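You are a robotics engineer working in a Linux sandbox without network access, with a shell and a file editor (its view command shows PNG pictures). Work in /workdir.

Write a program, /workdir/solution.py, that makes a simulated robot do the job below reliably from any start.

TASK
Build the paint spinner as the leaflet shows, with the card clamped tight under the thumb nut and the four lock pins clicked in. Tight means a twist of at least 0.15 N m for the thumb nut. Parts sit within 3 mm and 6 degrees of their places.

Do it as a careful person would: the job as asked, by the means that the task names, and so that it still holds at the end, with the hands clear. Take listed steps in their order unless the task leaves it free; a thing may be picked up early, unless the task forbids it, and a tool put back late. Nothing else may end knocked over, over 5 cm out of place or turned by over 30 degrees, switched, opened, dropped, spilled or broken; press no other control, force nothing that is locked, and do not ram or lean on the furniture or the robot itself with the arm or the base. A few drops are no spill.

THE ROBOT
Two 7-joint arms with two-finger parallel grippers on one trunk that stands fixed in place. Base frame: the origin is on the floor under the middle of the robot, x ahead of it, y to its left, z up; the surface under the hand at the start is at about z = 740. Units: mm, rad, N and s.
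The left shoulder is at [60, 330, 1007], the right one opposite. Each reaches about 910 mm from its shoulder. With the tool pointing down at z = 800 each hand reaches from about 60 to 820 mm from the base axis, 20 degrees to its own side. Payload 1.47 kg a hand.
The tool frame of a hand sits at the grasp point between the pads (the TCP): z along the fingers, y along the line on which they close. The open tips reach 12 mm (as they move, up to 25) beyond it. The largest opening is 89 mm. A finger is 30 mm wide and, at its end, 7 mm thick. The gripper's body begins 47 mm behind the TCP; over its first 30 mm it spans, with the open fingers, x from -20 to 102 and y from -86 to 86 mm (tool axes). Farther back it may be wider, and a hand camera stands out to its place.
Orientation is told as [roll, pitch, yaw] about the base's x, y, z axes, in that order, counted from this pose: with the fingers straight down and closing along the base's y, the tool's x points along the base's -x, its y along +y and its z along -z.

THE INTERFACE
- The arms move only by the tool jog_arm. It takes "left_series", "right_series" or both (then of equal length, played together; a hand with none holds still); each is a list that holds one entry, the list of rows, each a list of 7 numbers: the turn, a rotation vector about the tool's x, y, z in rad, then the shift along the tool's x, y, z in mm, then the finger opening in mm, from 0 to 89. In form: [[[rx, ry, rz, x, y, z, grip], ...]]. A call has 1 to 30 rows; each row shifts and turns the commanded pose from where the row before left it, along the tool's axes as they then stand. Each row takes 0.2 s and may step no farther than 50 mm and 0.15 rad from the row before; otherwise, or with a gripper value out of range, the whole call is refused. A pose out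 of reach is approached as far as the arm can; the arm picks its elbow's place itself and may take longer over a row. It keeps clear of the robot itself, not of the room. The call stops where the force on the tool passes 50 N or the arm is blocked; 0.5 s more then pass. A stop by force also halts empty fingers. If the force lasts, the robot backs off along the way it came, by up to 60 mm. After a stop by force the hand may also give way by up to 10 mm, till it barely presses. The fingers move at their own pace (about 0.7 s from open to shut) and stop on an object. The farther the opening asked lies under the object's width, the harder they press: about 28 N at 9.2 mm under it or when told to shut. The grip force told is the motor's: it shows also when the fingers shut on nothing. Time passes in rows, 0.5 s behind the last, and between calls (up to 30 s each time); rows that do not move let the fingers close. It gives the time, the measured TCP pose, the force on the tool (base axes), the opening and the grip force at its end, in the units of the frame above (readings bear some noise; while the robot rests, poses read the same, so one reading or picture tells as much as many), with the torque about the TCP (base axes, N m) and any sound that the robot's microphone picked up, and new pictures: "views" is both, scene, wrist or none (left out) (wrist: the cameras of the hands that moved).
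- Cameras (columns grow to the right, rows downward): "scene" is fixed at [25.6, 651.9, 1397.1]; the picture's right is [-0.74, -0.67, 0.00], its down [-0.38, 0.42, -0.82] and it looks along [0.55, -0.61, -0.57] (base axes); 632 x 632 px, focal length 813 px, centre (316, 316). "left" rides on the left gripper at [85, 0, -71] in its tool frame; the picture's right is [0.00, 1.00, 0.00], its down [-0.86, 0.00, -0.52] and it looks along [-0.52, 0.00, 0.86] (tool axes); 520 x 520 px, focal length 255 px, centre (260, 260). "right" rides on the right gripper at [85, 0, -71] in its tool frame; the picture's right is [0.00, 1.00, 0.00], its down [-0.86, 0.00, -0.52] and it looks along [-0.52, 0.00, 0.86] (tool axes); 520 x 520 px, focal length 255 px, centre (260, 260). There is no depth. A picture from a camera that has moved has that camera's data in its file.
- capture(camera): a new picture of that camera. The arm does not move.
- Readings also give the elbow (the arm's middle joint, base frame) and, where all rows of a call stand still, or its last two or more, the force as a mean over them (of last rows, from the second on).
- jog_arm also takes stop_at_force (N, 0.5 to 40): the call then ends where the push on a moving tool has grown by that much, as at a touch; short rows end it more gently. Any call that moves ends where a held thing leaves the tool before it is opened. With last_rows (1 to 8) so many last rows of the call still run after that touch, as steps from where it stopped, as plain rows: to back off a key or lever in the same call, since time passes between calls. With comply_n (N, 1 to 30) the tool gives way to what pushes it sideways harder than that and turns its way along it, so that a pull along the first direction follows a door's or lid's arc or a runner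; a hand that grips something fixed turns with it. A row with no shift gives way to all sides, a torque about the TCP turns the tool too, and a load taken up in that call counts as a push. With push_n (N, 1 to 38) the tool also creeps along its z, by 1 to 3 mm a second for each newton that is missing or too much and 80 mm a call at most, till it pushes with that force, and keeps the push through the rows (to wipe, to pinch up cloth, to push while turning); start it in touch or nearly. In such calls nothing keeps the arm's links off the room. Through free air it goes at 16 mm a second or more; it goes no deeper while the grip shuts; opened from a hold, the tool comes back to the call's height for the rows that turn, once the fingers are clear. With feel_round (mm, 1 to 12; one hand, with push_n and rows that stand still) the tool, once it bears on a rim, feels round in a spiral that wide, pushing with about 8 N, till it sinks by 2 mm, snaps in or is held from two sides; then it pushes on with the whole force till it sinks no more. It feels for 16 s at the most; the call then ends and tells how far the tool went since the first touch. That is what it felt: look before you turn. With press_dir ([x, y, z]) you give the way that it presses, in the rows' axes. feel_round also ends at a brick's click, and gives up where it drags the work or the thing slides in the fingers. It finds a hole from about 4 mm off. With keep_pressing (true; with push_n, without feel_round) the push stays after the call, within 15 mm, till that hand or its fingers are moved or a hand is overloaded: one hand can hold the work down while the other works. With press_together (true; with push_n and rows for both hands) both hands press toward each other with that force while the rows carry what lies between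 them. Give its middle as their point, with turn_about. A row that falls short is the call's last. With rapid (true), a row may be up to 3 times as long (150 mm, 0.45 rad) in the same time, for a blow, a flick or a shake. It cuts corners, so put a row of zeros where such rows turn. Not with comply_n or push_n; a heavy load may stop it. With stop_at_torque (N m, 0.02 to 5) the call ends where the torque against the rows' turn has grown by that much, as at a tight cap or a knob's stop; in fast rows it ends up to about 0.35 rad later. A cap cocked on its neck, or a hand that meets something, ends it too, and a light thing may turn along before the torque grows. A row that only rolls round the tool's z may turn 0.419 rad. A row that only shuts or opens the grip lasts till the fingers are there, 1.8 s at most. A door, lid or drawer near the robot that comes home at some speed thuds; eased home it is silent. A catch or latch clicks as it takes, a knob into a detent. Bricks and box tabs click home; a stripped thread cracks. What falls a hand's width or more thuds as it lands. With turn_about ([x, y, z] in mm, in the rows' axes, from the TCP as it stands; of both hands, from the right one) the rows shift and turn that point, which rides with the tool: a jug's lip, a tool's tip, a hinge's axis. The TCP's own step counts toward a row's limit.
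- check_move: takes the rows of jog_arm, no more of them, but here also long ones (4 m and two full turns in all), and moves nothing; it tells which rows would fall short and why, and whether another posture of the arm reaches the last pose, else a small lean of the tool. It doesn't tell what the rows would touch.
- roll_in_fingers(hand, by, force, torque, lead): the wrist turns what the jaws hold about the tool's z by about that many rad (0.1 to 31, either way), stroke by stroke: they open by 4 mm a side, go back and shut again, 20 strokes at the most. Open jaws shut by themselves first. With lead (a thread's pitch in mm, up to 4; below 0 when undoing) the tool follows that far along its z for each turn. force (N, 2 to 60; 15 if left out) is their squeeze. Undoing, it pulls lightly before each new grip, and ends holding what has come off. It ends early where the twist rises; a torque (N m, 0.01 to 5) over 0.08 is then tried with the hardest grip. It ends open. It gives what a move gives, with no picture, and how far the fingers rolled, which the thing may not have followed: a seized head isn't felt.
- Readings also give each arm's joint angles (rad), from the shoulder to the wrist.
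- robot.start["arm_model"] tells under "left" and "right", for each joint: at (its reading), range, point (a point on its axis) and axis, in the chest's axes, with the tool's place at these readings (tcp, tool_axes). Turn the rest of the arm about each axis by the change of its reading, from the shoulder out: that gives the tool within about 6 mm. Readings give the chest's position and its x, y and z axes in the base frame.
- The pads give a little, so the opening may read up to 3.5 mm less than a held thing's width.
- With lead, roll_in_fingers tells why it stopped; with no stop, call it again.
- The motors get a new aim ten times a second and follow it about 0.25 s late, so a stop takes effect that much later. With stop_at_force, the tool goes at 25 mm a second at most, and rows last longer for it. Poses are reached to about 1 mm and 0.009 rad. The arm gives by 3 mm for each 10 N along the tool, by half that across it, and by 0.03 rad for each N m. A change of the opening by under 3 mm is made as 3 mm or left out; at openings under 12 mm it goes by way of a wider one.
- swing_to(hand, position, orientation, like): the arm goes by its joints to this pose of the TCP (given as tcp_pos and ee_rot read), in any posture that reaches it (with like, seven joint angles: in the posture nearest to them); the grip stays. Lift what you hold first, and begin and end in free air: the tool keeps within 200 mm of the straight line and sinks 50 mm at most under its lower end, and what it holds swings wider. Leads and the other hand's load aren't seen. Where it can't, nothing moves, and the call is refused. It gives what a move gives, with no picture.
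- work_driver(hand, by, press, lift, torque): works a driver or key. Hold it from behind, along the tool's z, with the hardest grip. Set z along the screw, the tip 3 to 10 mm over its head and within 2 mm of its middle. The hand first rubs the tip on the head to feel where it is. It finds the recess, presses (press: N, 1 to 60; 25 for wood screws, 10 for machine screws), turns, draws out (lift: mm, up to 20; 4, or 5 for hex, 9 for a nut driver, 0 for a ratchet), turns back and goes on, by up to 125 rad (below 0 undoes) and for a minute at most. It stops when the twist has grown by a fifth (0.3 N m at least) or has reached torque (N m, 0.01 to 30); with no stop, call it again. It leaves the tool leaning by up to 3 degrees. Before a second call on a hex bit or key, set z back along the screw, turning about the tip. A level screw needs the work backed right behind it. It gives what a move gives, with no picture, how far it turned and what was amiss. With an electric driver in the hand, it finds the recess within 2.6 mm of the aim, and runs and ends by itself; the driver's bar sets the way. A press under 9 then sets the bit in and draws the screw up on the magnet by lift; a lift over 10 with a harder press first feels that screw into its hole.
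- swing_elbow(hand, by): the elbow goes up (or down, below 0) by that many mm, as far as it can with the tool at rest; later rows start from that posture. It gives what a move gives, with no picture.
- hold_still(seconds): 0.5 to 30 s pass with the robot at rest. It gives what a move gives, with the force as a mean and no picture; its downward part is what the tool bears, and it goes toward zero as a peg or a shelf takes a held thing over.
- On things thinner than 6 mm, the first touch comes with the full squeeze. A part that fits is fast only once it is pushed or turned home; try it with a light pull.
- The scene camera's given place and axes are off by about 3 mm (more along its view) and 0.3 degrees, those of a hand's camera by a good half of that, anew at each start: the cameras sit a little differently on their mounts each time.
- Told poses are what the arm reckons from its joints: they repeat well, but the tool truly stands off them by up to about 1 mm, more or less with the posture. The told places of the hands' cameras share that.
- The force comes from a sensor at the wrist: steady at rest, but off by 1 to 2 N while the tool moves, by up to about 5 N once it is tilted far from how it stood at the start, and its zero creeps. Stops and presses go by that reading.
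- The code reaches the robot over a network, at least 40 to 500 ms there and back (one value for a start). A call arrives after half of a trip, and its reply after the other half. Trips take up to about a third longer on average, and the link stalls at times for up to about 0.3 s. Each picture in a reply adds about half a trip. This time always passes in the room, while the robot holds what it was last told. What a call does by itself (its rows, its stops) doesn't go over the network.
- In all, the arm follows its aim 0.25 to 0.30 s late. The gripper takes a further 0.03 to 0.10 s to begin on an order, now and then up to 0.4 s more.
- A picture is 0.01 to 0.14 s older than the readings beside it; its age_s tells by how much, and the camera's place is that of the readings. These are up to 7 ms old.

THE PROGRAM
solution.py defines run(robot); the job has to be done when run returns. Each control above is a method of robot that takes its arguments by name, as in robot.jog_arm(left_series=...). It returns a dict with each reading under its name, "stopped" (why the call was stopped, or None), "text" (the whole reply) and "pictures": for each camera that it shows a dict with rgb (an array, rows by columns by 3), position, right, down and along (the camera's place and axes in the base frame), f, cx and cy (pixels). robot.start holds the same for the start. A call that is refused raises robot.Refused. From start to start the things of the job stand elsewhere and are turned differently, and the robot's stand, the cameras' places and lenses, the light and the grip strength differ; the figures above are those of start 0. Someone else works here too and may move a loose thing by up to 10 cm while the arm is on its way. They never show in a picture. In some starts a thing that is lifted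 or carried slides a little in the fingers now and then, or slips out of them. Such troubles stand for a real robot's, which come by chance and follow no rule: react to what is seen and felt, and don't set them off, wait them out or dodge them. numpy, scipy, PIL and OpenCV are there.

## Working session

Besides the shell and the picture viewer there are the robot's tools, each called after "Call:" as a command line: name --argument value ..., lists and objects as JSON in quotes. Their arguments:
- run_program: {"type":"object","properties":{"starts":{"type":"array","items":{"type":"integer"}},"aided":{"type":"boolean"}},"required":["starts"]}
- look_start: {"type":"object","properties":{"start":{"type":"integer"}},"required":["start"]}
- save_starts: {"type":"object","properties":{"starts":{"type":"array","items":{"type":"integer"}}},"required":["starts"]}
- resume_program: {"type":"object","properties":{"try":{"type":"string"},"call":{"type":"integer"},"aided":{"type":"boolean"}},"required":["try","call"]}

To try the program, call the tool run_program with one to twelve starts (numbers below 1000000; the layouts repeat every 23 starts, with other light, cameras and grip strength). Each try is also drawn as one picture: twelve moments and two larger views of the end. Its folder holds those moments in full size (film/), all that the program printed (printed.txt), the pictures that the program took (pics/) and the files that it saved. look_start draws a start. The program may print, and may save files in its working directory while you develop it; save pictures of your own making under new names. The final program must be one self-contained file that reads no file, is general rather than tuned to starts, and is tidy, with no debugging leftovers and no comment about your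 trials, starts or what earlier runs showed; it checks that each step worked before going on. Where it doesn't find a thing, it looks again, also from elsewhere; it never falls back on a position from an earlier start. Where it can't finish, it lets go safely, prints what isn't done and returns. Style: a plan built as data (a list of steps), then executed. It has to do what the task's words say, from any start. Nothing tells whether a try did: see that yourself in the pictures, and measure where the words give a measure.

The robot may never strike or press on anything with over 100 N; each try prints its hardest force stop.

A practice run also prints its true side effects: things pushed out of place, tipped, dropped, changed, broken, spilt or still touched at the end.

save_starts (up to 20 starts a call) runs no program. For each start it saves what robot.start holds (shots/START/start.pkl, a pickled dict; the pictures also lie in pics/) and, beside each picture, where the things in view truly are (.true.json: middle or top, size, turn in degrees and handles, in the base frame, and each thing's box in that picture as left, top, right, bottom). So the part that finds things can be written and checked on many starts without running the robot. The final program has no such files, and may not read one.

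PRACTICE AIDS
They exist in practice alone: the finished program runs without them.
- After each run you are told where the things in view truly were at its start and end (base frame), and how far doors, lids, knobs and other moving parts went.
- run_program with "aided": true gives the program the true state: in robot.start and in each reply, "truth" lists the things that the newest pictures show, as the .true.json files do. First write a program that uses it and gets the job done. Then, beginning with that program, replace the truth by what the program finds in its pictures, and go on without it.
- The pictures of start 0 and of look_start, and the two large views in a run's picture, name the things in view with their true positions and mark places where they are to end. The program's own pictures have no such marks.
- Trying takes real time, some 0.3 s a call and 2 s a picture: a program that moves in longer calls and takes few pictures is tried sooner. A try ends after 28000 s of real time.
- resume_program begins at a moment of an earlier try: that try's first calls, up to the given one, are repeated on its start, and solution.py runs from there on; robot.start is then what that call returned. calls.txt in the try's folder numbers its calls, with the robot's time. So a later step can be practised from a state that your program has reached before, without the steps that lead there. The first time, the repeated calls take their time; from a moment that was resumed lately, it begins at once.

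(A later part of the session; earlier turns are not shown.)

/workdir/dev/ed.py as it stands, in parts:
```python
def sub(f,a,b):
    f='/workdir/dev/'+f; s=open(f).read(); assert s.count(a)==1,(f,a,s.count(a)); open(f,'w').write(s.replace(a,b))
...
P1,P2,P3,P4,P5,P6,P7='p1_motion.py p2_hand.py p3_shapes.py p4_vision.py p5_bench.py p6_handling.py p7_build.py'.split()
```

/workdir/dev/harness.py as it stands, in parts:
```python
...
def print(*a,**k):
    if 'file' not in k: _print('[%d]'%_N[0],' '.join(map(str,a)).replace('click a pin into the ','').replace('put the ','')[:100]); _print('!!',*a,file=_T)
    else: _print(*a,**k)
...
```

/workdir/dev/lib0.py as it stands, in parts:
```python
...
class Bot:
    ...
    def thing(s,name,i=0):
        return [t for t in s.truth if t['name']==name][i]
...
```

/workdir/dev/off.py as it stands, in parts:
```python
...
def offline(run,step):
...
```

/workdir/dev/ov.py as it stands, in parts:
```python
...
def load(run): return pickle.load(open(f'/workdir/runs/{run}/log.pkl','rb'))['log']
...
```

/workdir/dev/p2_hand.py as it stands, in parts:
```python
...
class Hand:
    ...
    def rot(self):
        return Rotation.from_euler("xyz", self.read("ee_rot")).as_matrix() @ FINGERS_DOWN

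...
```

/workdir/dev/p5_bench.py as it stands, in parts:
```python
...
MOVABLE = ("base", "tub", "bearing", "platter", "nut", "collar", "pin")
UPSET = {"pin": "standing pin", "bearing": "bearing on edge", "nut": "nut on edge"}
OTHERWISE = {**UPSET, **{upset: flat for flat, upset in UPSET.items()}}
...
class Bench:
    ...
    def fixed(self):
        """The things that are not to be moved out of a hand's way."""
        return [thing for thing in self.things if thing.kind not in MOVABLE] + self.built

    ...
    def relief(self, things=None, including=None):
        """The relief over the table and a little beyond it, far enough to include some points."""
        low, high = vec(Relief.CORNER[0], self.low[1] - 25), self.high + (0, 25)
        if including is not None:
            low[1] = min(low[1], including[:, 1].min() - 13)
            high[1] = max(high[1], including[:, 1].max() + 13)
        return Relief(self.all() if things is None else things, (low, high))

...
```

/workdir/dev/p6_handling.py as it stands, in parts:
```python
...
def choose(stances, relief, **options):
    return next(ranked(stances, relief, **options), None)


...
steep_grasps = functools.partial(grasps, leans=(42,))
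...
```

```bash
cd /workdir; cat dev/p7_build.py; cat dev/off.py dev/mk.py dev/harness.py
```

```text
# ---------------------------------------------------------------- building the spinner

SITE_RADIUS = 105.0
THREAD_LEAD, NUT_DOWN = 1.75, 62.2
STROKE = 5.4
LOOSE, TIGHT_ENOUGH, TIGHT = 0.07, 0.175, 0.2
OFF_WALL = 8.0
HARDEST_PUSH = 44.0
HAND_OVER = vec(490, 0, 915)
LUGS = {"far left": rad(45), "far right": rad(-45), "near left": rad(135), "near right": rad(-135)}
PIN_PROBES = [np.zeros(3), *(1.8 * heading(rad(angle)) for angle in (90, 0, -90, 180))]
OPPOSITE = dict(zip(LUGS, reversed(LUGS)))


def card_grasps(hands, card):
    """Flat grasps with one finger under the card's edge where it stands out from its rest."""
    part, dip, stances = PARTS["card"], rad(34), []
    for hand, toward, sign in itertools.product(hands, COMPASS, (1, -1)):
        rot, way = flat_axes(toward, dip, sign), heading(toward)
        edge = card.p - 51.5 * way - UP
        p = (edge + rot[:, 2] * (15.5 - tip_reach(part.opening)) +
             (math.sin(dip) * way + math.cos(dip) * UP) * part.opening / 2)
        stances.append(Stance(hand, p, rot, part.opening, 15 * hand.outward * way[1], -22 * way))
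    return stances


def brake_stances(hands, card):
    """Flat poses in which a shut fingertip bears on the card near its edge."""
    dip, stances = rad(16), []
    for hand, toward, sign in itertools.product(hands, COMPASS, (1, -1)):
        rot, way = flat_axes(toward, dip, sign), heading(toward)
        p = (card.p + 1.2 * UP - 44.5 * way - rot[:, 2] * tip_reach(0) +
             (math.sin(dip) * way + math.cos(dip) * UP) * 6.5)
        if hand.outward * way[1] < -0.5:
            stances.append(Stance(hand, p, rot, 0, 15 * hand.outward * way[1], 12 * UP - 30 * way))
    return stances


class Builder(Worker):
    """The steps of the job."""

    def __init__(self, robot):
        super().__init__(robot)
        self.site = None

    def seat_of(self, kind, turned=0.0):
        """A part where it belongs on the spinner."""
        tub = self.bench.part("tub") or self.bench.part("base")
        middle = tub if kind == "collar" else self.bench.part("base")
        return Thing(kind, vec(*middle.p[:2], TABLE + PARTS[kind].seat), spin(tub.yaw + turned))

    def watch_spinner(self, hand):
        """Looks at the spinner, and at the load if there is one."""
        other = hand.other
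        view = hand.look().behind([gripper_at(other.p, other.rot, other.opening)], grow=4)
        if hand.load:
            self.check_load(hand, view)
        if not self.bench.follow_spinner(view):
            raise Trouble("the spinner is not to be seen")
        return view

    def confirm(self, view, goal):
        """Checks that a view shows a part at its goal, and counts it to the spinner."""
        seen = fit([view], goal, (3, 3, 2, 0.03, 0.03, 0.05), (8, 5, 3, 2, 2))
        if seen.quality < 0.35:
            raise Trouble(f"the {goal.kind} is not to be seen on the spinner")
        sideways, upward = seen.distance(goal.p), abs(seen.p[2] - goal.p[2])
        if (sideways > 3 or upward > max(4, 0.35 * PARTS[goal.kind].entry) or seen.tilt > rad(4)
                or goal.kind == "collar" and abs(wrap(seen.yaw - goal.yaw)) > rad(1.8)):
            self.bench.things.append(seen)
            raise Trouble(f"the {goal.kind} does not sit right")
        level = fit([view], goal.at(vec(*seen.p[:2], goal.p[2])), reaches=(3, 2, 2))
        self.bench.built.append(level)

    # ---- getting ready

    def survey(self):
        for hand in self.hands:
            hand.move(*outlook(hand, *OUTLOOKS[0]))
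        views = []
        for hand in self.hands:
            hand.align_camera([outlook(hand, 640, y, 1020, 28) for y in (340, 260)])
            for place in OUTLOOKS[::-1]:
                hand.move(*outlook(hand, *place))
                views.append(hand.look())
        self.bench.low, self.bench.high = table_extent(views)
        leaflet = find_leaflet(views, self.bench.on_table)
        if leaflet is None:
            raise Trouble("the leaflet is not to be seen")
        self.bench.things = [leaflet]
        self.bench.review(views)
        for kind in ("pin holder", "card", "base"):
            self.find(kind)

    def site_cost(self, p):
        """How awkward it is to build at a place; None if the spinner can't stand there."""
        stretch = max(hand.chain.stretch(p + vec(lug, lug * hand.outward, 100), FINGERS_DOWN)
                      for hand in self.hands for lug in (0, 63))
        edge = p[0] - self.bench.low[0]
        if stretch > FULL_STRETCH or edge < 66:
            return None
        cost = strain(stretch) + 0.1 * abs(p[1]) + 0.6 * max(0.0, 100 - edge)
        for thing in self.bench.things:
            gap = distance_to(thing, p)
            if thing.kind in MOVABLE:
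                cost += 20 * (gap < SITE_RADIUS and thing.kind != "base")
            elif thing.kind in ("card", "leaflet"):
                lugs_gap = min(distance_to(thing, p + HOLE_RADIUS * heading(a)) for a in LUGS.values())
                if gap < 78 or lugs_gap < 20:
                    return None
                cost += max(0.0, 100 - gap)
            elif gap < 64:
                return None
        return cost

    def choose_site(self):
        """Picks a place for the spinner that both hands reach and that needs little clearing."""
        places = [vec(x, y, TABLE) for x in range(440, 700, 5) for y in range(-260, 261, 10)]
        sites = [(cost, p) for p in places if (cost := self.site_cost(p)) is not None]
        if not sites:
            raise Trouble("there is no room to build")
        self.site = min(sites, key=lambda site: site[0])[1]

    def is_in_the_way(self, thing, site, margin):
        """Whether a thing lies on the site, or where the spinner will keep the hands from it."""
        gap, height = distance_to(thing, site), min(90.0, PARTS[thing.kind].seat + 35)
        if not margin < gap < 260:
            return gap <= margin
        spinner = Thing("spinner", site, shape=Shape("dark", [prism(circle(margin - 18), 0, height)]))
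        fixed, stances = self.bench.fixed(), grasps(self.hands, thing)
        return (not choose(stances, self.bench.relief([spinner, *fixed]), stretch=EASY_STRETCH)
                and choose(stances, self.bench.relief(fixed)) is not None)

    def clear_site(self, but):
        base = self.bench.part("base")
        site, margin = (base.p, SITE_RADIUS - 12) if base else (self.site, SITE_RADIUS)
        self.keep_free = [Thing("site", site, shape=Shape("dark", [prism(circle(135), 0, 90)]))]
        for thing in sorted(self.bench.things, key=lambda thing: -thing.shape.whole.top):
            if (thing.kind in MOVABLE and thing.kind != but and thing in self.bench.things
                    and self.is_in_the_way(thing, site, margin)):
                self.set_aside(thing)

    # ---- the parts, bottom up

    def place_base(self):
        self.clear_site(but="base")
        hand = self.take(self.find("base"))
        stances = placings(hand, "base", self.site, step=QUARTER)
        base = self.set_down(hand, choose(stances, self.bench.relief()))
        self.sight(hand, base)
        if base.distance(self.site) > 8:
            raise Trouble("the base is not on its place")
        self.bench.things.remove(base)
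        self.bench.built.append(base)

    def seat(self, kind):
        """Puts a part that is held from above on the spinner."""
        if kind == "tub":
            self.clear_site(but="tub")
        hand = self.take_for(self.find(kind), grasps if kind in RINGS else upright_grasps, self.hands)
        part, goal = PARTS[kind], self.seat_of(kind)
        stance = choose(placings(hand, kind, goal.p, goal.yaw, step=goal.shape.period or rad(15), lift=60),
                        self.bench.relief(self.bench.things))
        if not stance:
            raise Trouble(f"the {hand.side} hand can't bring the {kind} to the spinner")
        turned = stance.goal.yaw - goal.yaw
        aside = 2 * level_part(stance.goal.p - stance.p) if goal.shape.period else np.zeros(3)
        self.travel(hand, stance.p + aside + (part.entry + 45) * UP, stance.rot)
        self.watch_spinner(hand)
        p, rot = hand.pose_for(self.seat_of(kind, turned))
        self.travel(hand, p + (part.entry + 45) * UP, rot)
        hand.move(p + (part.entry + 8) * UP, pace=15.0)
        self.check_load(hand, hand.look())
        self.lower_in(hand, self.seat_of(kind, turned), part.entry, min(3.5, part.entry / 2))
        self.let_go(hand, 45 * UP)
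        view = hand.look() if goal.shape.period else self.watch_spinner(hand)
        self.confirm(view, self.seat_of(kind, turned))

    def take_card(self, hand):
        card = self.find("card")
        self.inspect(hand, card)
        stance = self.make_way(card_grasps([hand], card), but=[card, *self.bench.of("card rest")])
        hand.grip = stance.opening
        self.travel(hand, stance.p + stance.way_in + 12 * UP, stance.rot)
        hand.move(stance.p + stance.way_in, pace=4.0, stop_at_force=4.0)
        hand.settle(stance.p + stance.way_in, stance.rot)
        if card.distance(fit([hand.look()], card, reaches=(12, 6, 3, 2)).p) > 5:
            raise Trouble("the card is not where it was")
        hand.move(stance.p, pace=3.0, stop_at_force=3.0)
        hand.set_grip(0)
        start, rot = hand.aim, hand.aim_rot
        level = unit(np.cross(rot[:, 2], UP))
        hand.play([(start + 28 * t * UP, turn(level * rad(16) * t) @ rot) for t in np.linspace(0.1, 1, 10)])
        hand.shift(50 * UP)
        hand.move(hand.aim + 12 * UP + 25 * level_part(rot[:, 2]), turn(level * rad(8)) @ hand.aim_rot)
        hand.load, hand.load_width = card_in_fingers(rot), 0.0
        self.bench.things.remove(card)

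    def place_card(self):
        """One hand threads the card on the stud while the other's camera guides it."""
        hand = next((hand for hand in self.hands if hand.load), None)
        if hand is None:
            card = self.find("card")
            hand = self.make_way(card_grasps(self.hands, card), but=[card, *self.bench.of("card rest")]).hand
            self.take_card(hand)
        viewer, goal = hand.other, self.seat_of("card")
        stances = []
        for toward, sign in itertools.product(COMPASS, (1, -1)):
            rot = flat_axes(toward, rad(10), sign)
            if rot[2] @ hand.load.rot[:, 2] > 0 and hand.outward * math.sin(toward) < -0.5:
                stances.append(Stance(hand, goal.p - rot @ hand.load.p, rot, 13,
                                      15 * hand.outward * math.sin(toward), 40 * UP))
        stance = self.make_way(stances, but=self.bench.built)
        way = unit(level_part(stance.rot[:, 2]))
        rot = tool_axes(azimuth_of(-way), rad(25))
        self.park(viewer)
        self.travel(hand, stance.p - 110 * way + 45 * UP, stance.rot)
        viewer.grip = 0.0
        self.travel(viewer, vec(*goal.p[:2], TABLE + 240) + 45 * way - rot @ viewer.mount, rot)
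        view = self.watch_spinner(viewer)
        platter = fit([view.behind([hand.held()])], self.bench.part("platter"))
        goal.p[:2] = platter.p[:2]
        hand.move(goal.p - stance.rot @ hand.load.p + 45 * UP)
        for _ in range(2):
            hand.settle(goal.p - stance.rot @ hand.load.p + 26 * UP, stance.rot)
            view = viewer.look().behind([gripper_at(hand.p, hand.rot, 0)], grow=5)
            seen = fit([view], hand.held(), (6, 6, 3, 0.05, 0.05, 0.05), (16, 8, 4, 2, 2))
            if seen.quality < 0.4:
                hand.load = None
                raise Trouble("the card is not in the fingers")
            hand.hold(seen)
        self.lower_in(hand, goal.at(goal.p + 6 * UP, stance.rot @ hand.load.rot), 13.0, 8.0, force=2.0)
        hand.shift(4 * UP, pace=2.0)
        self.let_go(hand, -30 * way, pace=2.5)
        hand.shift(-20 * way + 40 * UP)
        self.confirm(viewer.look(), goal)

    def watch_nut(self, hand):
        """Measures the nut on the stud, and gives it."""
        view, nut = self.watch_spinner(hand), self.bench.part("nut")
        height = fit([view], nut, (0.3, 0.3, 8, 0, 0, 0), (12, 6, 3, 2)).p[2]
        height = next((end for end in (TABLE + NUT_DOWN, TABLE + PARTS["nut"].seat)
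                       if abs(end - height) < 3.5), height)
        seen = fit([view], nut.at(vec(*nut.p[:2], height)), reaches=(4, 2, 2))
        if seen.quality < 0.35:
            raise Trouble("the nut is not to be seen on the stud")
        nut.p = seen.p
        return nut

    def tighten_nut(self):
        """One hand keeps the platter from spinning while the other screws the nut down."""
        brake = self.make_way(brake_stances(self.hands, self.bench.part("card")), but=self.bench.built)
        holder, turner = brake.hand, brake.hand.other
        self.park(turner)
        holder.grip, turner.grip = 0.0, 40.0
        self.travel(holder, brake.p + brake.way_in, brake.rot)
        self.travel(turner, self.bench.part("nut").p + 60 * UP, tool_axes(0.0))
        card = self.bench.part("card")
        brake.p = brake.p - card.p
        nut = self.watch_nut(turner)
        brake.p = brake.p + card.p
        holder.move(brake.p + brake.way_in)
        holder.move(brake.p + 5 * UP, pace=6.0, stop_at_force=4.0)
        twist = 0.0
        for push in (9.0, 11.0, 13.0, 15.0):
            if twist < LOOSE:
                self.run_down(turner, brake, nut)
            if twist < TIGHT:
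                twist = max(twist, self.pull_tight(turner, brake, nut, push))
        holder.shift(brake.way_in)
        turner.shift(45 * UP)
        if self.watch_nut(turner).p[2] > TABLE + NUT_DOWN or twist < TIGHT_ENOUGH:
            raise Trouble("the nut is not tight")

    @staticmethod
    def grip_nut(turner, brake):
        """Takes hold of the nut, then sets the brake lightly on the card."""
        if abs(turner.set_grip(0) - PARTS["nut"].width) > 2.5:
            raise Trouble("the fingers missed the nut")
        brake.hand.shift(-10 * UP, pace=1.0, stop_at_force=2.0)

    def run_down(self, turner, brake, nut):
        """Turns the nut stroke by stroke till it bears on the card."""
        sense = np.sign(turner.chain.axes[6] @ turner.chain.tool[:, 2])
        turner.roll(-sense * turner.joints[6] - STROKE / 2)
        home = turner.aim_rot
        for _ in range(16):
            turner.settle(nut.p + (3 + tip_reach(32)) * UP, home, within=0.5)
            self.grip_nut(turner, brake)
            brake.hand.shift(-2 * UP)
            sink = min(THREAD_LEAD * STROKE / (2 * math.pi), nut.p[2] - TABLE - NUT_DOWN)
            stopped = turner.roll(STROKE, sink, stop_at_torque=0.08)
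            turned = rotvec_of(home.T @ turner.rot)[2] % (2 * math.pi) if stopped else STROKE
            nut.p[2] -= sink * turned / STROKE
            brake.hand.move(brake.p + 5 * UP)
            turner.set_grip(40)
            turner.roll(-turned)
            if stopped:
                return

    def pull_tight(self, turner, brake, nut, push):
        """Turns the nut on in small steps against a firm brake; gives the twist that it reached."""
< truncated lines 305-410 >
...f not hand.is_at(hole + offset + 40 * UP, rot, within=15):
            self.travel(hand, hole + offset + 40 * UP, rot)
        view, pin = self.watch_spinner(hand), self.pin_in(lug)
        top = self.hole(lug)[0]
        if pin:
            seen = fit([view], pin, (1, 1, 2, 0.02, 0.02, 0), (8, 5, 3, 2, 2))
            if seen.quality < 0.3:
                self.bench.built.remove(pin)
                raise Trouble(f"the {lug} pin is not in its hole")
            top = vec(*top[:2], pin.p[2] + PIN_HEAD)
        hand.set_grip(0)
        hand.settle(top + offset + 3 * UP, rot)
        push = Push(hand)
        if not hand.shift(-8 * UP, pace=0.5, stop_at_force=1.5):
            raise Trouble(f"the fingers missed the {lug} lug")
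        return push

    def bear_down(self, push, brace, force, lowest):
        """Pushes till a force, a height or a snap, the brace keeping the tub from tipping.

        Gives how far the hand sank under load.
        """
        loaded = []
        for _ in range(28):
            now = push.force[2]
            if now > 2.5:
                loaded.append(push.hand.p[2])
            if now > force:
                break
            reply = self.rig.move_together({push.hand: push.aim_for(now + (4 if 1 < now < 38 else 2.5)),
                                            brace.hand: brace.aim_for(0.5 * now + 2.5)})
            if "snap" in reply["text"] or push.hand.p[2] < lowest:
                return PIN_SHANK
            if reply["stopped"]:
                break
        return loaded[0] - push.hand.p[2] if loaded else 0.0

    def ease_off(self, *pushes):
        self.rig.move_together({push.hand: (push.hand.p, push.rot) for push in pushes})

    def stand_pin(self, hand, lug):
        """Starts the pin that a hand holds in a lug's hole; gives the brace on the opposite lug."""
        def pose():
            hole, rot = self.hole(lug)
            axes = rot @ hand.load.rot
            return hand.pose_for(Thing("pin", hole, turn_between(axes[:, 0], -UP) @ axes))

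        p, rot = pose()
        self.travel(hand, p + 55 * UP, rot)
        brace = self.touch_lug(hand.other, OPPOSITE[lug])
        self.watch_spinner(hand)
        hand.move(pose()[0] + 20 * UP, pace=12.0)
        view = self.watch_spinner(hand)
        p, rot = pose()
        aside = self.bench.mismatch(view, self.hole(lug)[0])
        hand.settle(p + unit(aside) * min(0.6 * length(aside), 0.7) + (PIN_SHANK + 2) * UP, rot, within=0.5)
        push, lowest = Push(hand), p[2] + 2.5
        for spot in [push.spot, *(p + aside + rot @ offset for offset in PIN_PROBES)]:
            push.slide_to(spot)
            sunk = self.bear_down(push, brace, 15.5, lowest)
            if 1.6 < sunk < PIN_SHANK:
                sunk += self.bear_down(push, brace, 19.0, lowest)
            self.ease_off(push, brace)
            self.feel_load(hand)
            if sunk > 2.7 and hand.p[2] < p[2] + PIN_SHANK - 3.0:
                self.bench.built.append(self.let_go(hand, 30 * UP))
                return brace
        for each in self.hands:
            each.shift(40 * UP)
        raise Trouble("the pin does not go in")

    def lock(self, lug):
        """Puts a pin in a lug and presses it till it clicks."""
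        hand, snaps = self.hands[SIDES.index(lug.split()[1])], self.rig.snaps
        if self.pin_in(lug):
            brace = self.touch_lug(hand.other, OPPOSITE[lug])
        else:
            if not hand.load:
                self.pass_pin(self.fetch_pin(hand.other))
            brace = self.stand_pin(hand, lug)
        push = self.touch_lug(hand, lug)
        pin, home = self.pin_in(lug), self.hole(lug)[0][2]
        force = HARDEST_PUSH if self.rig.snaps == snaps else 8.0
        self.bear_down(push, brace, force, home + PIN_HEAD + tip_reach(0) - 1.5)
        self.ease_off(push, brace)
        pin.p[2] = max(home, hand.p[2] - tip_reach(0) - PIN_HEAD)
        for each in self.hands:
            each.shift(40 * UP)
        if pin.p[2] > home + 1.8:
            raise Trouble("the pin has not clicked in")

    # ---- after troubles, and at the end

    def recover(self):
        """Frees the hands after a step went wrong; what can't be put down as it lay stays in them."""
        self.in_the_works, fallen = [], []
        for hand in self.hands:
            hand.take_over()
            if hand.has_lost_load:
                fallen.append((hand, hand.held().p))
                hand.load = None
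            if not hand.load and hand.opening > hand.grip + 2:
                hand.set_grip(min(hand.opening + 10, WIDE_OPEN))
        for hand, p in fallen:
            self.park(hand.other)
            self.look_over(hand, p)
        for hand in self.hands:
            if hand.load and hand.load.rot[2, 2] < -0.5:
                self.park(hand.other)
                self.put_aside(hand)
            if hand.twisted and not hand.load and self.site is not None:
                self.park(hand)
        if not self.bench.loads():
            for thing in self.upset():
                self.lay_down(self.take(thing, steep_grasps))

    def give_up(self):
        """Puts down what the hands hold and takes them away, as far as that works."""
        with reported():
            self.recover()
        for hand in self.hands:
            if hand.load:
                with reported():
                    self.lay_down(hand)
        with reported():
            self.withdraw()

    def withdraw(self):
        for hand in self.hands:
            self.park(hand)
        for hand in self.hands:
            self.travel(hand, *outlook(hand, 430, 160, 1020, 0))


def card_in_fingers(rot):
    """The card in the tool frame after a flat grasp with these tool axes."""
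    up = vec(0, np.sign(rot[2, 1]), 0)
    return Thing("card", vec(0, 0, 60) - 0.6 * up, turn_between(UP, up))


# ---------------------------------------------------------------- the plan

Step = namedtuple("Step", "name action arguments")
PLAN = [
    Step("look over the table", Builder.survey, ()),
    Step("choose a place to build", Builder.choose_site, ()),
    Step("stand the base there", Builder.place_base, ()),
    Step("put the drip tub on the boss", Builder.seat, ("tub",)),
    Step("put the bearing on the spindle", Builder.seat, ("bearing",)),
    Step("put the platter on the bearing", Builder.seat, ("platter",)),
    Step("put the card on the stud", Builder.place_card, ()),
    Step("put the thumb nut on the stud", Builder.seat, ("nut",)),
    Step("tighten the thumb nut", Builder.tighten_nut, ()),
    Step("put the splash collar on the tub", Builder.seat, ("collar",)),
    *(Step(f"click a pin into the {lug} lug", Builder.lock, (lug,)) for lug in LUGS),
    Step("take the hands away", Builder.withdraw, ()),
]
ATTEMPTS = 8


def carry_out(builder, step):
    """Does a step, trying again after troubles; tells whether it worked."""
    for _ in range(ATTEMPTS):
        with reported(f"{step.name}: "):
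            builder.recover()
            step.action(builder, *step.arguments)
            return True
    return False


def run(robot):
    builder = Builder(robot)
    for index, step in enumerate(PLAN):
        if not carry_out(builder, step):
            builder.give_up()
            print("Not done:", "; ".join(step.name for step in PLAN[index:]))
            return
    print("The paint spinner is built.")
"""offline builder from a saved state"""
import sys,pickle; sys.path.insert(0,'/workdir/dev')
from ds import *
ns=src('p1_motion','p2_hand','p3_shapes','p4_vision','p5_bench','p6_handling','p7_build'); globals().update(ns)
def _un(d):
    if d is None: return None
    t=Thing(d[0],d[1],d[2]); t.quality=d[3]; return t
def offline(run,step):
    S=pickle.load(open(f'/workdir/runs/{run}/log.pkl','rb'))['states'][step]
    class R: pass
    r=R(); r.start=dict(S['start'])
    for side,h in zip(SIDES,S['hands']):
        r.start[side+'_tcp_pos']=h['aim']; r.start[side+'_ee_rot']=Rotation.from_matrix(h['aim_rot']@FINGERS_DOWN).as_euler('xyz'); r.start[side+'_grip_width']=h['grip']
    b=Builder(r)
    b.bench.things=[_un(t) for t in S['things']]; b.bench.built=[_un(t) for t in S['built']]; b.bench.low,b.bench.high,b.site=S['low'],S['high'],S['site']
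    for h,d in zip(b.hands,S['hands']):
        h.__dict__.update(d); h.load=_un(d['load']); b.rig.reading[h.side+'_joint angles']=h.chain.posture(h.aim,h.aim_rot)[0]
    return b
#!/usr/bin/env python3
"""mk.py [--final] [--last N] [--resume RUN STEP] [--exp file]"""
import sys,pickle,base64,zlib,glob,ast
a=sys.argv[1:]; D='/workdir/dev/'
src=''.join(open(f).read() for f in sorted(glob.glob(D+'p[0-9]_*.py')))
if '--final' not in a:
    first,last,state=0,99,''
    if '--last' in a: last=int(a[a.index('--last')+1])
    if '--resume' in a:
        i=a.index('--resume'); first=int(a[i+2]); S=pickle.load(open(f'/workdir/runs/{a[i+1]}/log.pkl','rb'))['states'][first]
        state=base64.b64encode(zlib.compress(pickle.dumps(S))).decode(); print('resume',a[i+1],'call',S['call'])
    src+=f'\nFIRST,LAST,STATE={first},{last},{state!r}\n'+open(D+'harness.py').read()
    if '--exp' in a: src+=open(D+a[a.index('--exp')+1]).read()
ast.parse(src); open('/workdir/solution.py','w').write(src); print(len(src.split('\n')),'lines')


# ================= DEV HARNESS =================
import pickle, base64, zlib, traceback, time as _time
np.set_printoptions(precision=2, suppress=True, linewidth=200)
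_T=open('trace.txt','w'); _LOG=[]; _N=[0]; _TRUTH={}; _B=[None]; _STATES={}
_NAMES={'spinner base':'base','drip tub':'tub','thrust bearing':'bearing','spinner platter':'platter','spin card':'card','thumb nut':'nut','splash collar':'collar','lock pin':'pin'}
def tr(*a): print(*a,file=_T); _T.flush()
def _pk(t): return None if t is None else (t.kind,t.p.copy(),t.rot.copy(),t.quality)
def _un(d):
    if d is None: return None
    t=Thing(d[0],d[1],d[2]); t.quality=d[3]; return t
_call=Rig.call
def _call2(s,name,**k):
    r=_call(s,name,**k); _N[0]+=1
    new={}
    for t in r.get('truth') or []: new.setdefault(_NAMES.get(t['name'],t['name']),[]).append(t)
    _TRUTH.update(new)
    extra=[l for l in r['text'].split('\n') if l and not l.startswith(('left_','right_','time_s','chest','left joints','right joints','pictures'))]
    if name not in('capture','hold_still'):
        for h in s.hands:
            if h.side+'_series' in k or k.get('hand')==h.side:
                fr=[f.name for f in traceback.extract_stack()[:-1] if f.name not in('jog','_call2','play','<module>','run','carry_out','_carry','_run_code','move')][-3:]
                tr('   %d %.0fs %s %s p%s w%.1f F%s T%s q%s'%(_N[0],s.reading['time_s'],h.side[0],'>'.join(fr),h.p,h.opening,h.read('force'),h.read('wrist_torque'),np.round(h.joints,1)),' | '.join(extra).replace('the force on the tool changed by as much as was asked','F').replace("the commanded pose now lies on the row's line, as far along as the tool got",'')[:120])
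    return r
Rig.call=_call2
_look=Hand.look
def _look2(h):
    v=_look(h); v.tag=len(_LOG)
    _LOG.append(dict(call=_N[0],side=h.side,eye=v.eye,axes=v.axes,f=v.f,centre=v.centre,hand=(h.p,h.rot,h.opening),fits=[],truth=h.rig.reading.get('truth'),by=[f.name for f in traceback.extract_stack()[:-1]][-2:]))
    tr('  look #%d call %d %s q%s'%(v.tag,_N[0],h.side,h.joints))
    return v
Hand.look=_look2
def _err(t):
    c=_TRUTH.get(t.kind)
    if not c: return ''
    c=min(c,key=lambda c:length(t.p[:2]-c['centre'][:2]))
    m=t.p-0.65*t.rot[:,0] if t.kind=='pin' else t.p+t.rot[:,2]*t.shape.whole.top/2
    return ' err %s tilt%s'%(np.round(m-c['centre'],1),c['tilt'])+(' dyaw %.1f'%math.degrees(wrap(t.yaw-rad(c['yaw']),t.shape.period)) if t.shape.period else '')
_fit=fit
def fit(views,guess,*a,**k):
    t=_fit(views,guess,*a,**k); by=[f.name for f in traceback.extract_stack()[:-1] if f.name!='<listcomp>'][-2:]
    if by[-1] not in('search','find_leaflet') and t.kind in SHAPES:
        for v in views:
            if hasattr(v,'tag'): _LOG[v.tag]['fits'].append((_pk(t),_pk(guess),zlib.compress(np.packbits(v.hidden).tobytes()),by[-1]))
        if by[0]!='measure_around': tr('     fit %s %s p%s moved %s turned %.1f tilt %.1f q%.2f%s'%(by[-1],t.kind,t.p,t.p-guess.p,math.degrees(angle_between(t.rot,guess.rot)),math.degrees(t.tilt),t.quality,_err(t)))
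    return t
def _state(b):
    return dict(call=_N[0],things=[_pk(t) for t in b.bench.things],built=[_pk(t) for t in b.bench.built],low=b.bench.low,high=b.bench.high,site=b.site,
        hands=[dict(mount=h.mount,grip=h.grip,load=_pk(h.load),load_width=h.load_width,aim=h.aim,aim_rot=h.aim_rot) for h in b.hands],start=b._start)
_carry_out=carry_out
def carry_out(b,step):
    i=PLAN.index(step)
    if i<FIRST: return True
    if i>LAST: return True
    _STATES[i]=_state(b); t0=_time.time()
    tr('== STEP %d %s (call %d)'%(i,step.name,_N[0]))
    ok=_carry_out(b,step)
    tr('== end %d ok=%s call %d t=%.0f real %.0f'%(i,ok,_N[0],b.rig.reading['time_s'],_time.time()-t0))
    _STATES[i+1]=_state(b)
    if i==0:
        for t in b.bench.things: tr('   thing',t.kind,t.p,'yaw %.0f q%.2f'%(math.degrees(t.yaw),t.quality),_err(t))
    if i==1: tr('   site',b.site)
    return ok
_print=print
def print(*a,**k):
    if 'file' not in k: _print('[%d]'%_N[0],' '.join(map(str,a)).replace('click a pin into the ','').replace('put the ','')[:100]); _print('!!',*a,file=_T)
    else: _print(*a,**k)
_Builder_init=Builder.__init__
def _init(b,robot):
    S=pickle.loads(zlib.decompress(base64.b64decode(STATE))) if STATE else None
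    if S:
        class R:
            def __getattr__(s,n): return getattr(robot,n)
        r=R(); r.start={**S['start'],**robot.start,'pictures':S['start']['pictures']}; _Builder_init(b,r); b._start=S['start']; _N[0]=S['call']
        b.bench.things=[_un(t) for t in S['things']]; b.bench.built=[_un(t) for t in S['built']]; b.bench.low,b.bench.high,b.site=S['low'],S['high'],S['site']
        for h,d in zip(b.hands,S['hands']): h.__dict__.update(d); h.load=_un(d['load'])
        if b.site is not None: b.keep_free=[Thing("site",b.site,shape=Shape("dark",[prism(circle(135),0,90)]))]
    else:
        _Builder_init(b,robot); s=robot.start
        b._start={**{k:s[k] for k in('arm_model','chest position','chest axes')},'pictures':{h:{'position':list(s['pictures'][h]['position'])} for h in SIDES}}
    _B[0]=b
Builder.__init__=_init
_run=run
def run(robot):
    try:
        _run(robot)
        if 'experiment' in globals(): experiment(_B[0])
    except Exception: _print(traceback.format_exc()[-900:]); tr(traceback.format_exc())
    finally:
        pickle.dump(dict(log=_LOG,states=_STATES),open('log.pkl','wb'))
        _print('calls',_N[0],'time',_B[0].rig.reading['time_s'])

_rest=Hand.rest
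def _rest2(h,seconds=0.5):
    r=_rest(h,seconds)
    if traceback.extract_stack()[-2].name=='pull_tight':
        tr('      twist',h.read('wrist_torque'),'holder',h.other.read('force'),h.other.p)
    return r
Hand.rest=_rest2
```

```bash
cd /workdir/dev; cat > _t.py <<'E'
from off import *
for run,st in (('047_start24',None),('047_start43',None),('047_start57',None)):
    S=pickle.load(open(f'/workdir/runs/{run}/log.pkl','rb'))['states']
    st=max(S); b=offline(run,st)
    print(run,st,[(t.kind,np.round(t.p)) for t in b.bench.things if 'pin' in t.kind], [h.load for h in b.hands])
    for t in b.bench.things:
        if t.kind in UPSET.values():
            st_=steep_grasps(b.hands,t)
            print(len(st_), choose(st_,b.bench.relief(b.bench.fixed())), choose(st_,b.bench.relief([x for x in b.bench.fixed() if x is not t])))
            s=choose(st_,b.bench.relief([x for x in b.bench.fixed() if x is not t]))
            if s: print(s.hand.side,s.p,s.rot[:,2])
E
python3 _t.py; cat p3_shapes.py | sed -n 60,179p
```

```text
047_start24 14 [('pin holder', array([ 504., -100.,  740.])), ('standing pin', array([537., 123., 740.]))] [None, None]
48 None <Stance object at 0x7f4be8977410>
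left [531.86 126.05 781.4 ] [ 0.58 -0.33 -0.74]
047_start43 14 [('pin holder', array([555.,  -1., 740.])), ('standing pin', array([496.,  46., 740.]))] [None, None]
48 None <Stance object at 0x7f4be7e30ef0>
left [490.99  49.08 781.4 ] [ 0.58 -0.33 -0.74]
047_start57 14 [('pin holder', array([504.,  50., 740.])), ('standing pin', array([717., 139., 740.]))] [None, None]
48 None <Stance object at 0x7f4be8976c30>
left [714.34 144.33 781.4 ] [ 0.33 -0.58 -0.74]

def gripper_boxes(opening):
    """The gripper with its camera and wrist in the tool frame, as x, y and z ranges."""
    end, gap = tip_reach(opening), opening / 2
    finger = [(-15, 15, gap, gap + 7, end - 42, end),
              (-8, 8, gap, gap + 13, end - 42, end - 7),
              (-18, 18, gap, gap + 22, end - 54, end - 36),
              (-18, 18, 8, gap + 36, -50, end - 52),
              (-20, 20, 8, 52 + 0.4 * opening, -80, end - 60)]
    boxes = finger + [(x0, x1, -y1, -y0, z0, z1) for x0, x1, y0, y1, z0, z1 in finger]
    return np.array(boxes + [(-30, 30, -50, 50, -85, -47), (-38, 38, -54, 54, -150, -70),
                             (-58, 0, -17, 17, -125, -82), (30, 80, -10, 10, -140, -85),
                             (72, 112, -17, 17, -102, -64), (-48, 48, -48, 48, -330, -140)], float)


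@functools.lru_cache(maxsize=None)
def gripper_points(opening):
    """Points all over the gripper's surface, in the tool frame."""
    faces = []
    for ranges in gripper_boxes(opening):
        ticks = [np.linspace(a, b, math.ceil((b - a) / 6) + 1) for a, b in ranges.reshape(3, 2)]
        grid = np.stack(np.meshgrid(*ticks), axis=-1)
        outside = np.ones(grid.shape[:3], bool)
        outside[1:-1, 1:-1, 1:-1] = False
        faces.append(grid[outside])
    return np.vstack(faces)


class Shape:
    """Convex solids of one colour; period is the turn after which they look the same.

    bulk are the solids that take up room, where these are not just those that show in the colour;
    rough is how far the true outline strays from the solids'.
    """

    def __init__(self, colour, solids, period=None, bulk=(), rough=0.0):
        self.colour, self.period, self.rough = colour, period, rough
        self.corners = np.vstack(solids)
        cuts = np.cumsum([0] + [len(solid) for solid in solids])
        self.solids = [slice(a, b) for a, b in zip(cuts, cuts[1:])]
        self.top = self.corners[:, 2].max()
        self.middle = (self.corners[:, 2].min() + self.top) / 2
        self.radius = np.hypot(*self.corners[:, :2].T).max()
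        self.whole = Shape(colour, bulk) if bulk else self


HOLE_RADIUS = 80.9
PIN_HEAD, PIN_SHANK = 11.3, 10.0
PIN = [prism(circle(6.55, 16), -PIN_HEAD, 0),
       np.vstack([prism(circle(2.45, 12), 0, 8.6), prism(circle(1.8, 12), 8.6, PIN_SHANK)])]
SPINDLE = prism(circle(4, 12), 34, 56)
BEARING = [prism(circle(12, 24), 0, 10)]
BEARING_TOP = ring(circle(11.7, 24), circle(4.3, 24), 9.5, 10)
BEARING_UPPER_RIM = ring(circle(12, 24), circle(11.5, 24), 0, 10)[10:16]
NUT = [prism(circle(15.4, 24), 0.5, 14.5)]
SHAPES = {
    "leaflet": Shape("pale", [np.vstack([box(-96, -94, -210, 210, 0, 1),
                                         box(38, 40, -210, 210, 264, 265)])], 2 * math.pi,
                     [box(-97 + 9.6 * i, 97, -210, 210, 0, 19 * (i + 1)) for i in range(14)]),
    "tub": Shape("teal", ring(circle(66.05, 48), circle(63, 48), 0, 30) + lugs(24, 30) +
                 ring(circle(65, 24), square(19, 24), 0, 4.5), QUARTER),
    "collar": Shape("yellow", ring(circle(66.2, 48), circle(62.8, 48), 5.5, 38.7) + lugs(5.5, 9.3) +
                    ring(circle(63, 48), circle(59.6, 48), 0, 7), QUARTER),
    "card": Shape("white", ring(circle(51.5), circle(6.3), 0, 1.2)),
    "base": Shape("pale", [np.vstack([prism(circle(59.6), 13, 13.2), prism(circle(50.3), 14, 22)]),
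                           prism(circle(18, 12), 22, 34)],
                  bulk=[np.vstack([prism(circle(60), 0, 13.2), prism(circle(50.3), 14, 22)]),
                        box(-18, 18, -18, 18, 22, 34), SPINDLE]),
    "platter": Shape("black", [prism(circle(49.6), 14.6, 16.6)],
                     bulk=[prism(circle(10, 12), 0, 15), prism(circle(49.6), 14.6, 16.6),
                           prism(circle(6, 12), 16, 34)]),
    "pin holder": Shape("wood", [box(-72.3, 72.3, -19.5, 19.5, 0, 16)], math.pi),
    "platter rest": Shape("wood", [prism(circle(34.6), 0, 8.2), prism(circle(3, 8), 8, 18)]),
    "card rest": Shape("wood", [prism(circle(39), 0, 18)]),
    "nut": Shape("red", NUT, rough=0.8),
    "nut on edge": Shape("red", on_edge(NUT, 15.7, 15), math.pi, rough=0.8),
    "pin": Shape("blue", [solid @ turn(vec(0, QUARTER, 0)).T for solid in PIN], 2 * math.pi),
    "standing pin": Shape("blue", [solid + PIN_HEAD * UP for solid in PIN]),
    "bearing": Shape("pale", BEARING_TOP, bulk=BEARING),
    "bearing on edge": Shape("grey", on_edge(BEARING_UPPER_RIM, 12, 10), math.pi, on_edge(BEARING, 12, 10)),
    "bearing from close by": Shape("grey", BEARING_TOP),
    "boss": Shape("grey", [np.vstack([box(-18, 18, -18, 18, 32, 32), box(-16, 16, -16, 16, 34, 34)])],
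                  QUARTER),
}


class Thing:
    """A shape at a pose; p is the middle of its foot, or of a pin's shoulder."""

    def __init__(self, kind, p, rot=None, shape=None):
        self.kind, self.shape = kind, shape or SHAPES[kind]
        self.p = np.array(p, float)
        self.rot = np.eye(3) if rot is None else rot
        self.quality = 0.0

    @property
    def yaw(self):
        return azimuth_of(self.rot[:, 0])

    @property
    def tilt(self):
        return math.acos(min(1.0, self.rot[2, 2]))

    def at(self, p, rot=None):
        return Thing(self.kind, p, self.rot if rot is None else rot, self.shape)

    def whole(self):
        return Thing(self.kind, self.p, self.rot, self.shape.whole)

    def corners(self):
        return self.shape.corners @ self.rot.T + self.p

    def distance(self, p):
        return length((self.p - p)[:2])


def gripper_at(p, rot, opening, own=False):
    """A gripper as a thing that hides others; its own camera sees only the fingers."""
    boxes = gripper_boxes(opening)[:10 if own else None]
    return Thing("gripper", p, rot, Shape("dark", [box(*ranges) for ranges in boxes]))
```

```bash
cd /workdir/runs; for r in 047_start24 047_start43 047_start57; do echo $r; grep -n -E '^(==|!!)' $r/trace.txt | tail -n +19 | cut -c1-130 | head -16; done; sed -n 300,415p ../dev/p7_build.py
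```

```text
047_start24
436:== STEP 9 put the splash collar on the tub (call 341)
479:== end 9 ok=True call 371 t=603 real 71
480:== STEP 10 click a pin into the far left lug (call 371)
598:== end 10 ok=True call 452 t=733 real 537
599:== STEP 11 click a pin into the far right lug (call 452)
736:== end 11 ok=True call 553 t=898 real 452
737:== STEP 12 click a pin into the near left lug (call 553)
857:== end 12 ok=True call 637 t=1036 real 279
858:== STEP 13 click a pin into the near right lug (call 637)
914:!! click a pin into the near right lug: the right hand was stopped: stopped in row 9 (right hand): the held thing left the too
923:!! click a pin into the near right lug: the pin does not lie as it seemed
964:!! click a pin into the near right lug: the pin is not to be seen
1005:!! click a pin into the near right lug: the pin is not to be seen
1046:!! click a pin into the near right lug: the pin is not to be seen
1092:!! click a pin into the near right lug: the pin is not to be seen
1135:!! click a pin into the near right lug: the pin is not to be seen
047_start43
319:== end 7 ok=True call 228 t=315 real 83
320:== STEP 8 tighten the thumb nut (call 228)
439:== end 8 ok=True call 342 t=520 real 485
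440:== STEP 9 put the splash collar on the tub (call 342)
481:== end 9 ok=True call 370 t=560 real 78
482:== STEP 10 click a pin into the far left lug (call 370)
494:!! click a pin into the far left lug: the right hand was stopped: stopped in row 16 (right hand): the held thing left the tool
606:== end 10 ok=True call 459 t=698 real 521
607:== STEP 11 click a pin into the far right lug (call 459)
626:!! click a pin into the far right lug: the left hand was stopped: stopped in row 14 (left hand): the held thing left the tool;
634:!! click a pin into the far right lug: the pin does not lie as it seemed
836:!! click a pin into the far right lug: the pin does not go in
925:== end 11 ok=True call 671 t=1013 real 1697
926:== STEP 12 click a pin into the near left lug (call 671)
1053:== end 12 ok=True call 763 t=1150 real 236
1054:== STEP 13 click a pin into the near right lug (call 763)
047_start57
390:== end 8 ok=True call 303 t=511 real 455
391:== STEP 9 put the splash collar on the tub (call 303)
431:== end 9 ok=True call 330 t=557 real 79
432:== STEP 10 click a pin into the far left lug (call 330)
558:== end 10 ok=True call 415 t=700 real 614
559:== STEP 11 click a pin into the far right lug (call 415)
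680:== end 11 ok=True call 500 t=847 real 496
681:== STEP 12 click a pin into the near left lug (call 500)
800:== end 12 ok=True call 585 t=991 real 313
801:== STEP 13 click a pin into the near right lug (call 585)
816:!! click a pin into the near right lug: the left hand was stopped: stopped in row 13 (left hand): the held thing left the tool
824:!! click a pin into the near right lug: the pin does not lie as it seemed
861:!! click a pin into the near right lug: the pin is not to be seen
899:!! click a pin into the near right lug: the pin is not to be seen
937:!! click a pin into the near right lug: the pin is not to be seen
979:!! click a pin into the near right lug: the pin is not to be seen
            if stopped:
                return

    def pull_tight(self, turner, brake, nut, push):
        """Turns the nut on in small steps against a firm brake; gives the twist that it reached."""
        sense = np.sign(turner.chain.axes[6] @ turner.chain.tool[:, 2])
        across = wrap(azimuth_of(turner.aim_rot[:, 1]) - azimuth_of(brake.rot[:, 2]) - 0.25, math.pi)
        turner.roll(wrap(across + sense * turner.joints[6], math.pi) - sense * turner.joints[6])
        middle = nut.p + (3 + tip_reach(32)) * UP
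        turner.settle(middle, turner.aim_rot)
        turner.rest(1.0)
        slack = turner.read("wrist_torque")[2]
        self.grip_nut(turner, brake)
        turner.shift(-3 * UP)
        brake.hand.press(push)
        twists = [0.0]
        while len(twists) < (14 if max(twists) > LOOSE else 7) and min(twists[-2:]) < TIGHT:
            turner.roll(0.08 if twists[-1] < 0.11 else 0.05)
            turner.rest()
            twists.append(turner.read("wrist_torque")[2] - slack)
        brake.hand.shift(18 * UP)
        brake.hand.take_over()
        brake.hand.move(brake.p + 5 * UP)
        turner.settle(middle, turner.aim_rot)
        turner.set_grip(40)
        return max(map(min, twists, twists[1:]))

    # ---- the lock pins

    def hole(self, lug):
        """A lug's hole, and the tool axes with which fingers fit beside the collar's wall there."""
        collar = self.bench.part("collar")
        azimuth = LUGS[lug] + wrap(collar.yaw, QUARTER)
        spared = np.clip(np.clip(azimuth, -2.05, 2.05) - azimuth, -0.3, 0.3)
        return (vec(*collar.p[:2], TABLE + PARTS["pin"].seat) + HOLE_RADIUS * heading(azimuth),
                tool_axes(azimuth + spared))

    def pin_in(self, lug):
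        hole = self.hole(lug)[0]
        return next((thing for thing in self.bench.built
                     if thing.kind == "pin" and thing.distance(hole) < 10), None)

    def fetch_pin(self, hand):
        """Takes a pin by its shank, first bringing one into the hand's reach if need be."""
        self.find("pin")
        for ways, hands in ((shank_grasps, [hand]), (grasps, self.hands)):
            stances = {stance: pin for pin in self.bench.of("pin") for stance in ways(hands, pin)}
            stance = choose(stances, self.bench.relief(self.bench.fixed()))
            if stance:
                return self.take_for(stances[stance], shank_grasps, [hand])
        pin = self.find("pin")
        self.inspect(self.hands[int(pin.p[1] < 0)], pin)
        raise Trouble("no hand can get at a pin")

    def meeting_place(self, axes):
        """Where hands with these tool axes can meet: over a free patch of the table if there is one."""
        pin, collar, relief = self.bench.loads()[0], self.bench.part("collar"), self.bench.relief()

        def cost(p, room):
            crosses = min(map(collar.distance, np.linspace(pin.p, p, 10))) < 85
            return max(0.0, 70 - room) + 0.15 * pin.distance(p) + 60 * crosses

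        places = [(vec(x, y, HAND_OVER[2] - 50), room)
                  for (x, y), room in self.bench.free_spots(0.0, self.keep_free)
                  if abs(y) < 250 and 440 < x < 640]
        for p, _ in sorted(places, key=lambda place: cost(*place)):
            stances = [Stance(hand, p - 20 * rot[:, 2], rot, 26, way_in=vec(-70, 0, 0) - 35 * rot[:, 2])
                       for hand, rot in axes.items()]
            if all(choose([stance], relief, stretch=0.92) for stance in stances):
                return p
        return HAND_OVER

    def pass_pin(self, giver):
        """Hands a pin over, so that the other hand holds it by its head, shank ahead."""
        taker, outward = giver.other, giver.outward * QUARTER
        axes = {giver: tool_axes(np.sign(giver.load.rot[0, 0]) * outward, rad(45), -outward),
                taker: tool_axes(0.0, rad(45), outward)}
        self.travel(giver, self.meeting_place(axes) - axes[giver] @ giver.load.p, axes[giver])
        self.check_load(giver, giver.look())
        pin = giver.held()

        def pose(back=0.0, aside=0.0):
            rot = turn_between(axes[taker][:, 2], pin.rot[:, 0]) @ axes[taker]
            return pin.p + rot @ vec(OFF_WALL - aside, 0, -2.3 - tip_reach(13) - back), rot

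        taker.grip = 26.0
        self.travel(taker, *pose(35, 70))
        views = [taker.look()]
        taker.move(*pose(25))
        views.append(taker.look())
        pin = fit(views, pin, (4, 4, 4, 0.03, 0.03, 0.03), (12, 6, 3, 2, 2))
        if pin.quality < 0.35:
            raise Trouble("the pin is not to be seen in the other hand")
        taker.move(*pose(12), pace=8.0)
        if taker.move(*pose(), pace=3.0, stop_at_force=4.0):
            raise Trouble("the fingers met something at the pin")
        taker.settle(*pose())
        if abs(taker.set_grip(0) - 13) > 2.5:
            taker.set_grip(26)
            taker.move(*pose(35))
            raise Trouble("the fingers missed the pin's head")
        self.let_go(giver)
        self.note_load(taker, pin)
        self.park(giver)

    def touch_lug(self, hand, lug):
        """Sets shut fingertips on a lug, or on the pin in it, ready to push."""
        hole, rot = self.hole(lug)
        offset = OFF_WALL * rot[:, 0] + tip_reach(0) * UP
        hand.grip = 22.0
        if not hand.is_at(hole + offset + 40 * UP, rot, within=15):
            self.travel(hand, hole + offset + 40 * UP, rot)
        view, pin = self.watch_spinner(hand), self.pin_in(lug)
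        top = self.hole(lug)[0]
        if pin:
            seen = fit([view], pin, (1, 1, 2, 0.02, 0.02, 0), (8, 5, 3, 2, 2))
```

```bash
cd /workdir/dev; cat > _e.py <<'E'
from ed import *
sub(P5,'''        return [thing for thing in self.things if thing.kind not in MOVABLE] + self.built''','''        return [thing for thing in self.things if thing.kind not in (*MOVABLE, *OTHERWISE)] + self.built''')
E
python3 _e.py; sed -n 619,636p ../runs/047_start43/trace.txt | cut -c1-220; cat ed.py; grep -n "def take_over" -A12 p2_hand.py
```

```text
   467 712s l take_for>take>settle p[456.6 264.  798. ] w18.0 F[ 0.3 -0.1  0. ] T[ 0.01  0.04 -0.01] q[ 0.4  0.1 -0.2  2.5  0.   0.6  0. ] 
   468 714s l fetch_pin>take_for>take p[455.9 264.1 767. ] w18.0 F[0.4 0.  0.2] T[ 0.    0.05 -0.02] q[ 0.4  0.2 -0.2  2.5  0.1  0.5 -0. ] 
   469 715s l take_for>take>set_grip p[456.3 263.7 766.8] w5.6 F[ 0.4 -0.2  0.7] T[ 0.02  0.04 -0.01] q[ 0.4  0.2 -0.2  2.5  0.1  0.5 -0. ] 
  look #66 call 471 left q[ 0.35  0.18 -0.18  2.5   0.07  0.47 -0.01]
     fit note_load pin p[472.73 261.55 746.6 ] moved [-0.13 -0.06  0.  ] turned 0.0 tilt 0.0 q0.93 err [-0.6  0.5 -0.4] tilt90 dyaw 63.8
   472 718s l take_for>take>shift p[456.1 263.9 789.1] w5.6 F[ 0.4  0.1 -0.1] T[-0.01  0.07 -0.02] q[ 0.4  0.1 -0.2  2.5  0.   0.5  0. ] 
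   473 721s l pass_pin>travel>follow p[490.6 272.1 853.3] w0.0 F[-0.9 -0.3 -0.4] T[ 0.   -0.12  0.07] q[ 0.   0.1 -0.2  2.3  0.8  1.  -2. ] heard: thud | stopped in row 14 (left hand): the held thing left the tool; the c
!! click a pin into the far right lug: the left hand was stopped: stopped in row 14 (left hand): the held thing left the tool; the commanded pose is now the measured one
   474 725s l look_over>travel>follow p[475.1 248.  949.9] w0.0 F[ 0.4  0.1 -0.3] T[-0.03  0.04 -0.03] q[-0.1 -0.4  0.3  2.6  0.1  0.6  0.2] 
  look #67 call 476 left q[-0.08 -0.37  0.3   2.57  0.06  0.58  0.17]
   477 730s l take>travel>follow p[493.2  24.4 797.9] w18.0 F[0.4 0.  0.2] T[ 0.01  0.07 -0.02] q[ 0.2  0.5  0.5  2.  -0.3  0.8  2.2] 
  look #68 call 479 left q[ 0.16  0.48  0.48  1.98 -0.32  0.76  2.21]
     fit measure pin p[495.43  41.33 746.6 ] moved [-1.05  0.89  0.  ] turned 1.2 tilt 0.0 q0.62 err [-0.4 -5.  -4.4] tilt180 dyaw -67.3
     fit measure pin p[495.43  41.33 746.6 ] moved [-0.23 -0.56  0.  ] turned 1.2 tilt 0.0 q0.62 err [-0.4 -5.  -4.4] tilt180 dyaw -67.3
     fit lies_otherwise standing pin p[496.31  46.   740.  ] moved [-0.08 -0.08  0.  ] turned 0.0 tilt 0.0 q0.95
!! click a pin into the far right lug: the pin does not lie as it seemed
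   480 736s l park>travel>follow p[497.9 421.2 959.1] w18.0 F[ 0.1 -0.2  0.1] T[ 0.04  0.02 -0.01] q[-0.4 -0.1  0.2  2.1  0.   1.1 -0.2] 
   481 739s r take>travel>follow p[ 542.4 -317.5  798.2] w22.9 F[-0.4  0.4  0.2] T[-0.08 -0.06  0.  ] q[-0.2  0.3  0.2  2.2 -0.1  0.6 -0. ] 
def sub(f,a,b):
    f='/workdir/dev/'+f; s=open(f).read(); assert s.count(a)==1,(f,a,s.count(a)); open(f,'w').write(s.replace(a,b))
def between(f,a,b,new):
    f='/workdir/dev/'+f; s=open(f).read(); assert s.count(a)==1,(f,a,s.count(a)); i=s.index(a); j=s.index(b,i) if b else len(s); open(f,'w').write(s[:i]+new+s[j:])
P1,P2,P3,P4,P5,P6,P7='p1_motion.py p2_hand.py p3_shapes.py p4_vision.py p5_bench.py p6_handling.py p7_build.py'.split()
87:    def take_over(self):
88-        """Goes on from the measured pose instead of the commanded one."""
89-        self.aim, self.aim_rot = self.p, self.rot
90-
91-    def hold(self, thing):
92-        self.load = thing.at((thing.p - self.p) @ self.rot, self.rot.T @ thing.rot)
93-
94-    def held(self):
95-        return self.load.at(self.p + self.rot @ self.load.p, self.rot @ self.load.rot)
96-
97-    def pose_for(self, goal):
98-        """The pose that puts the load where the goal is."""
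99-        rot = goal.rot @ self.load.rot.T
```

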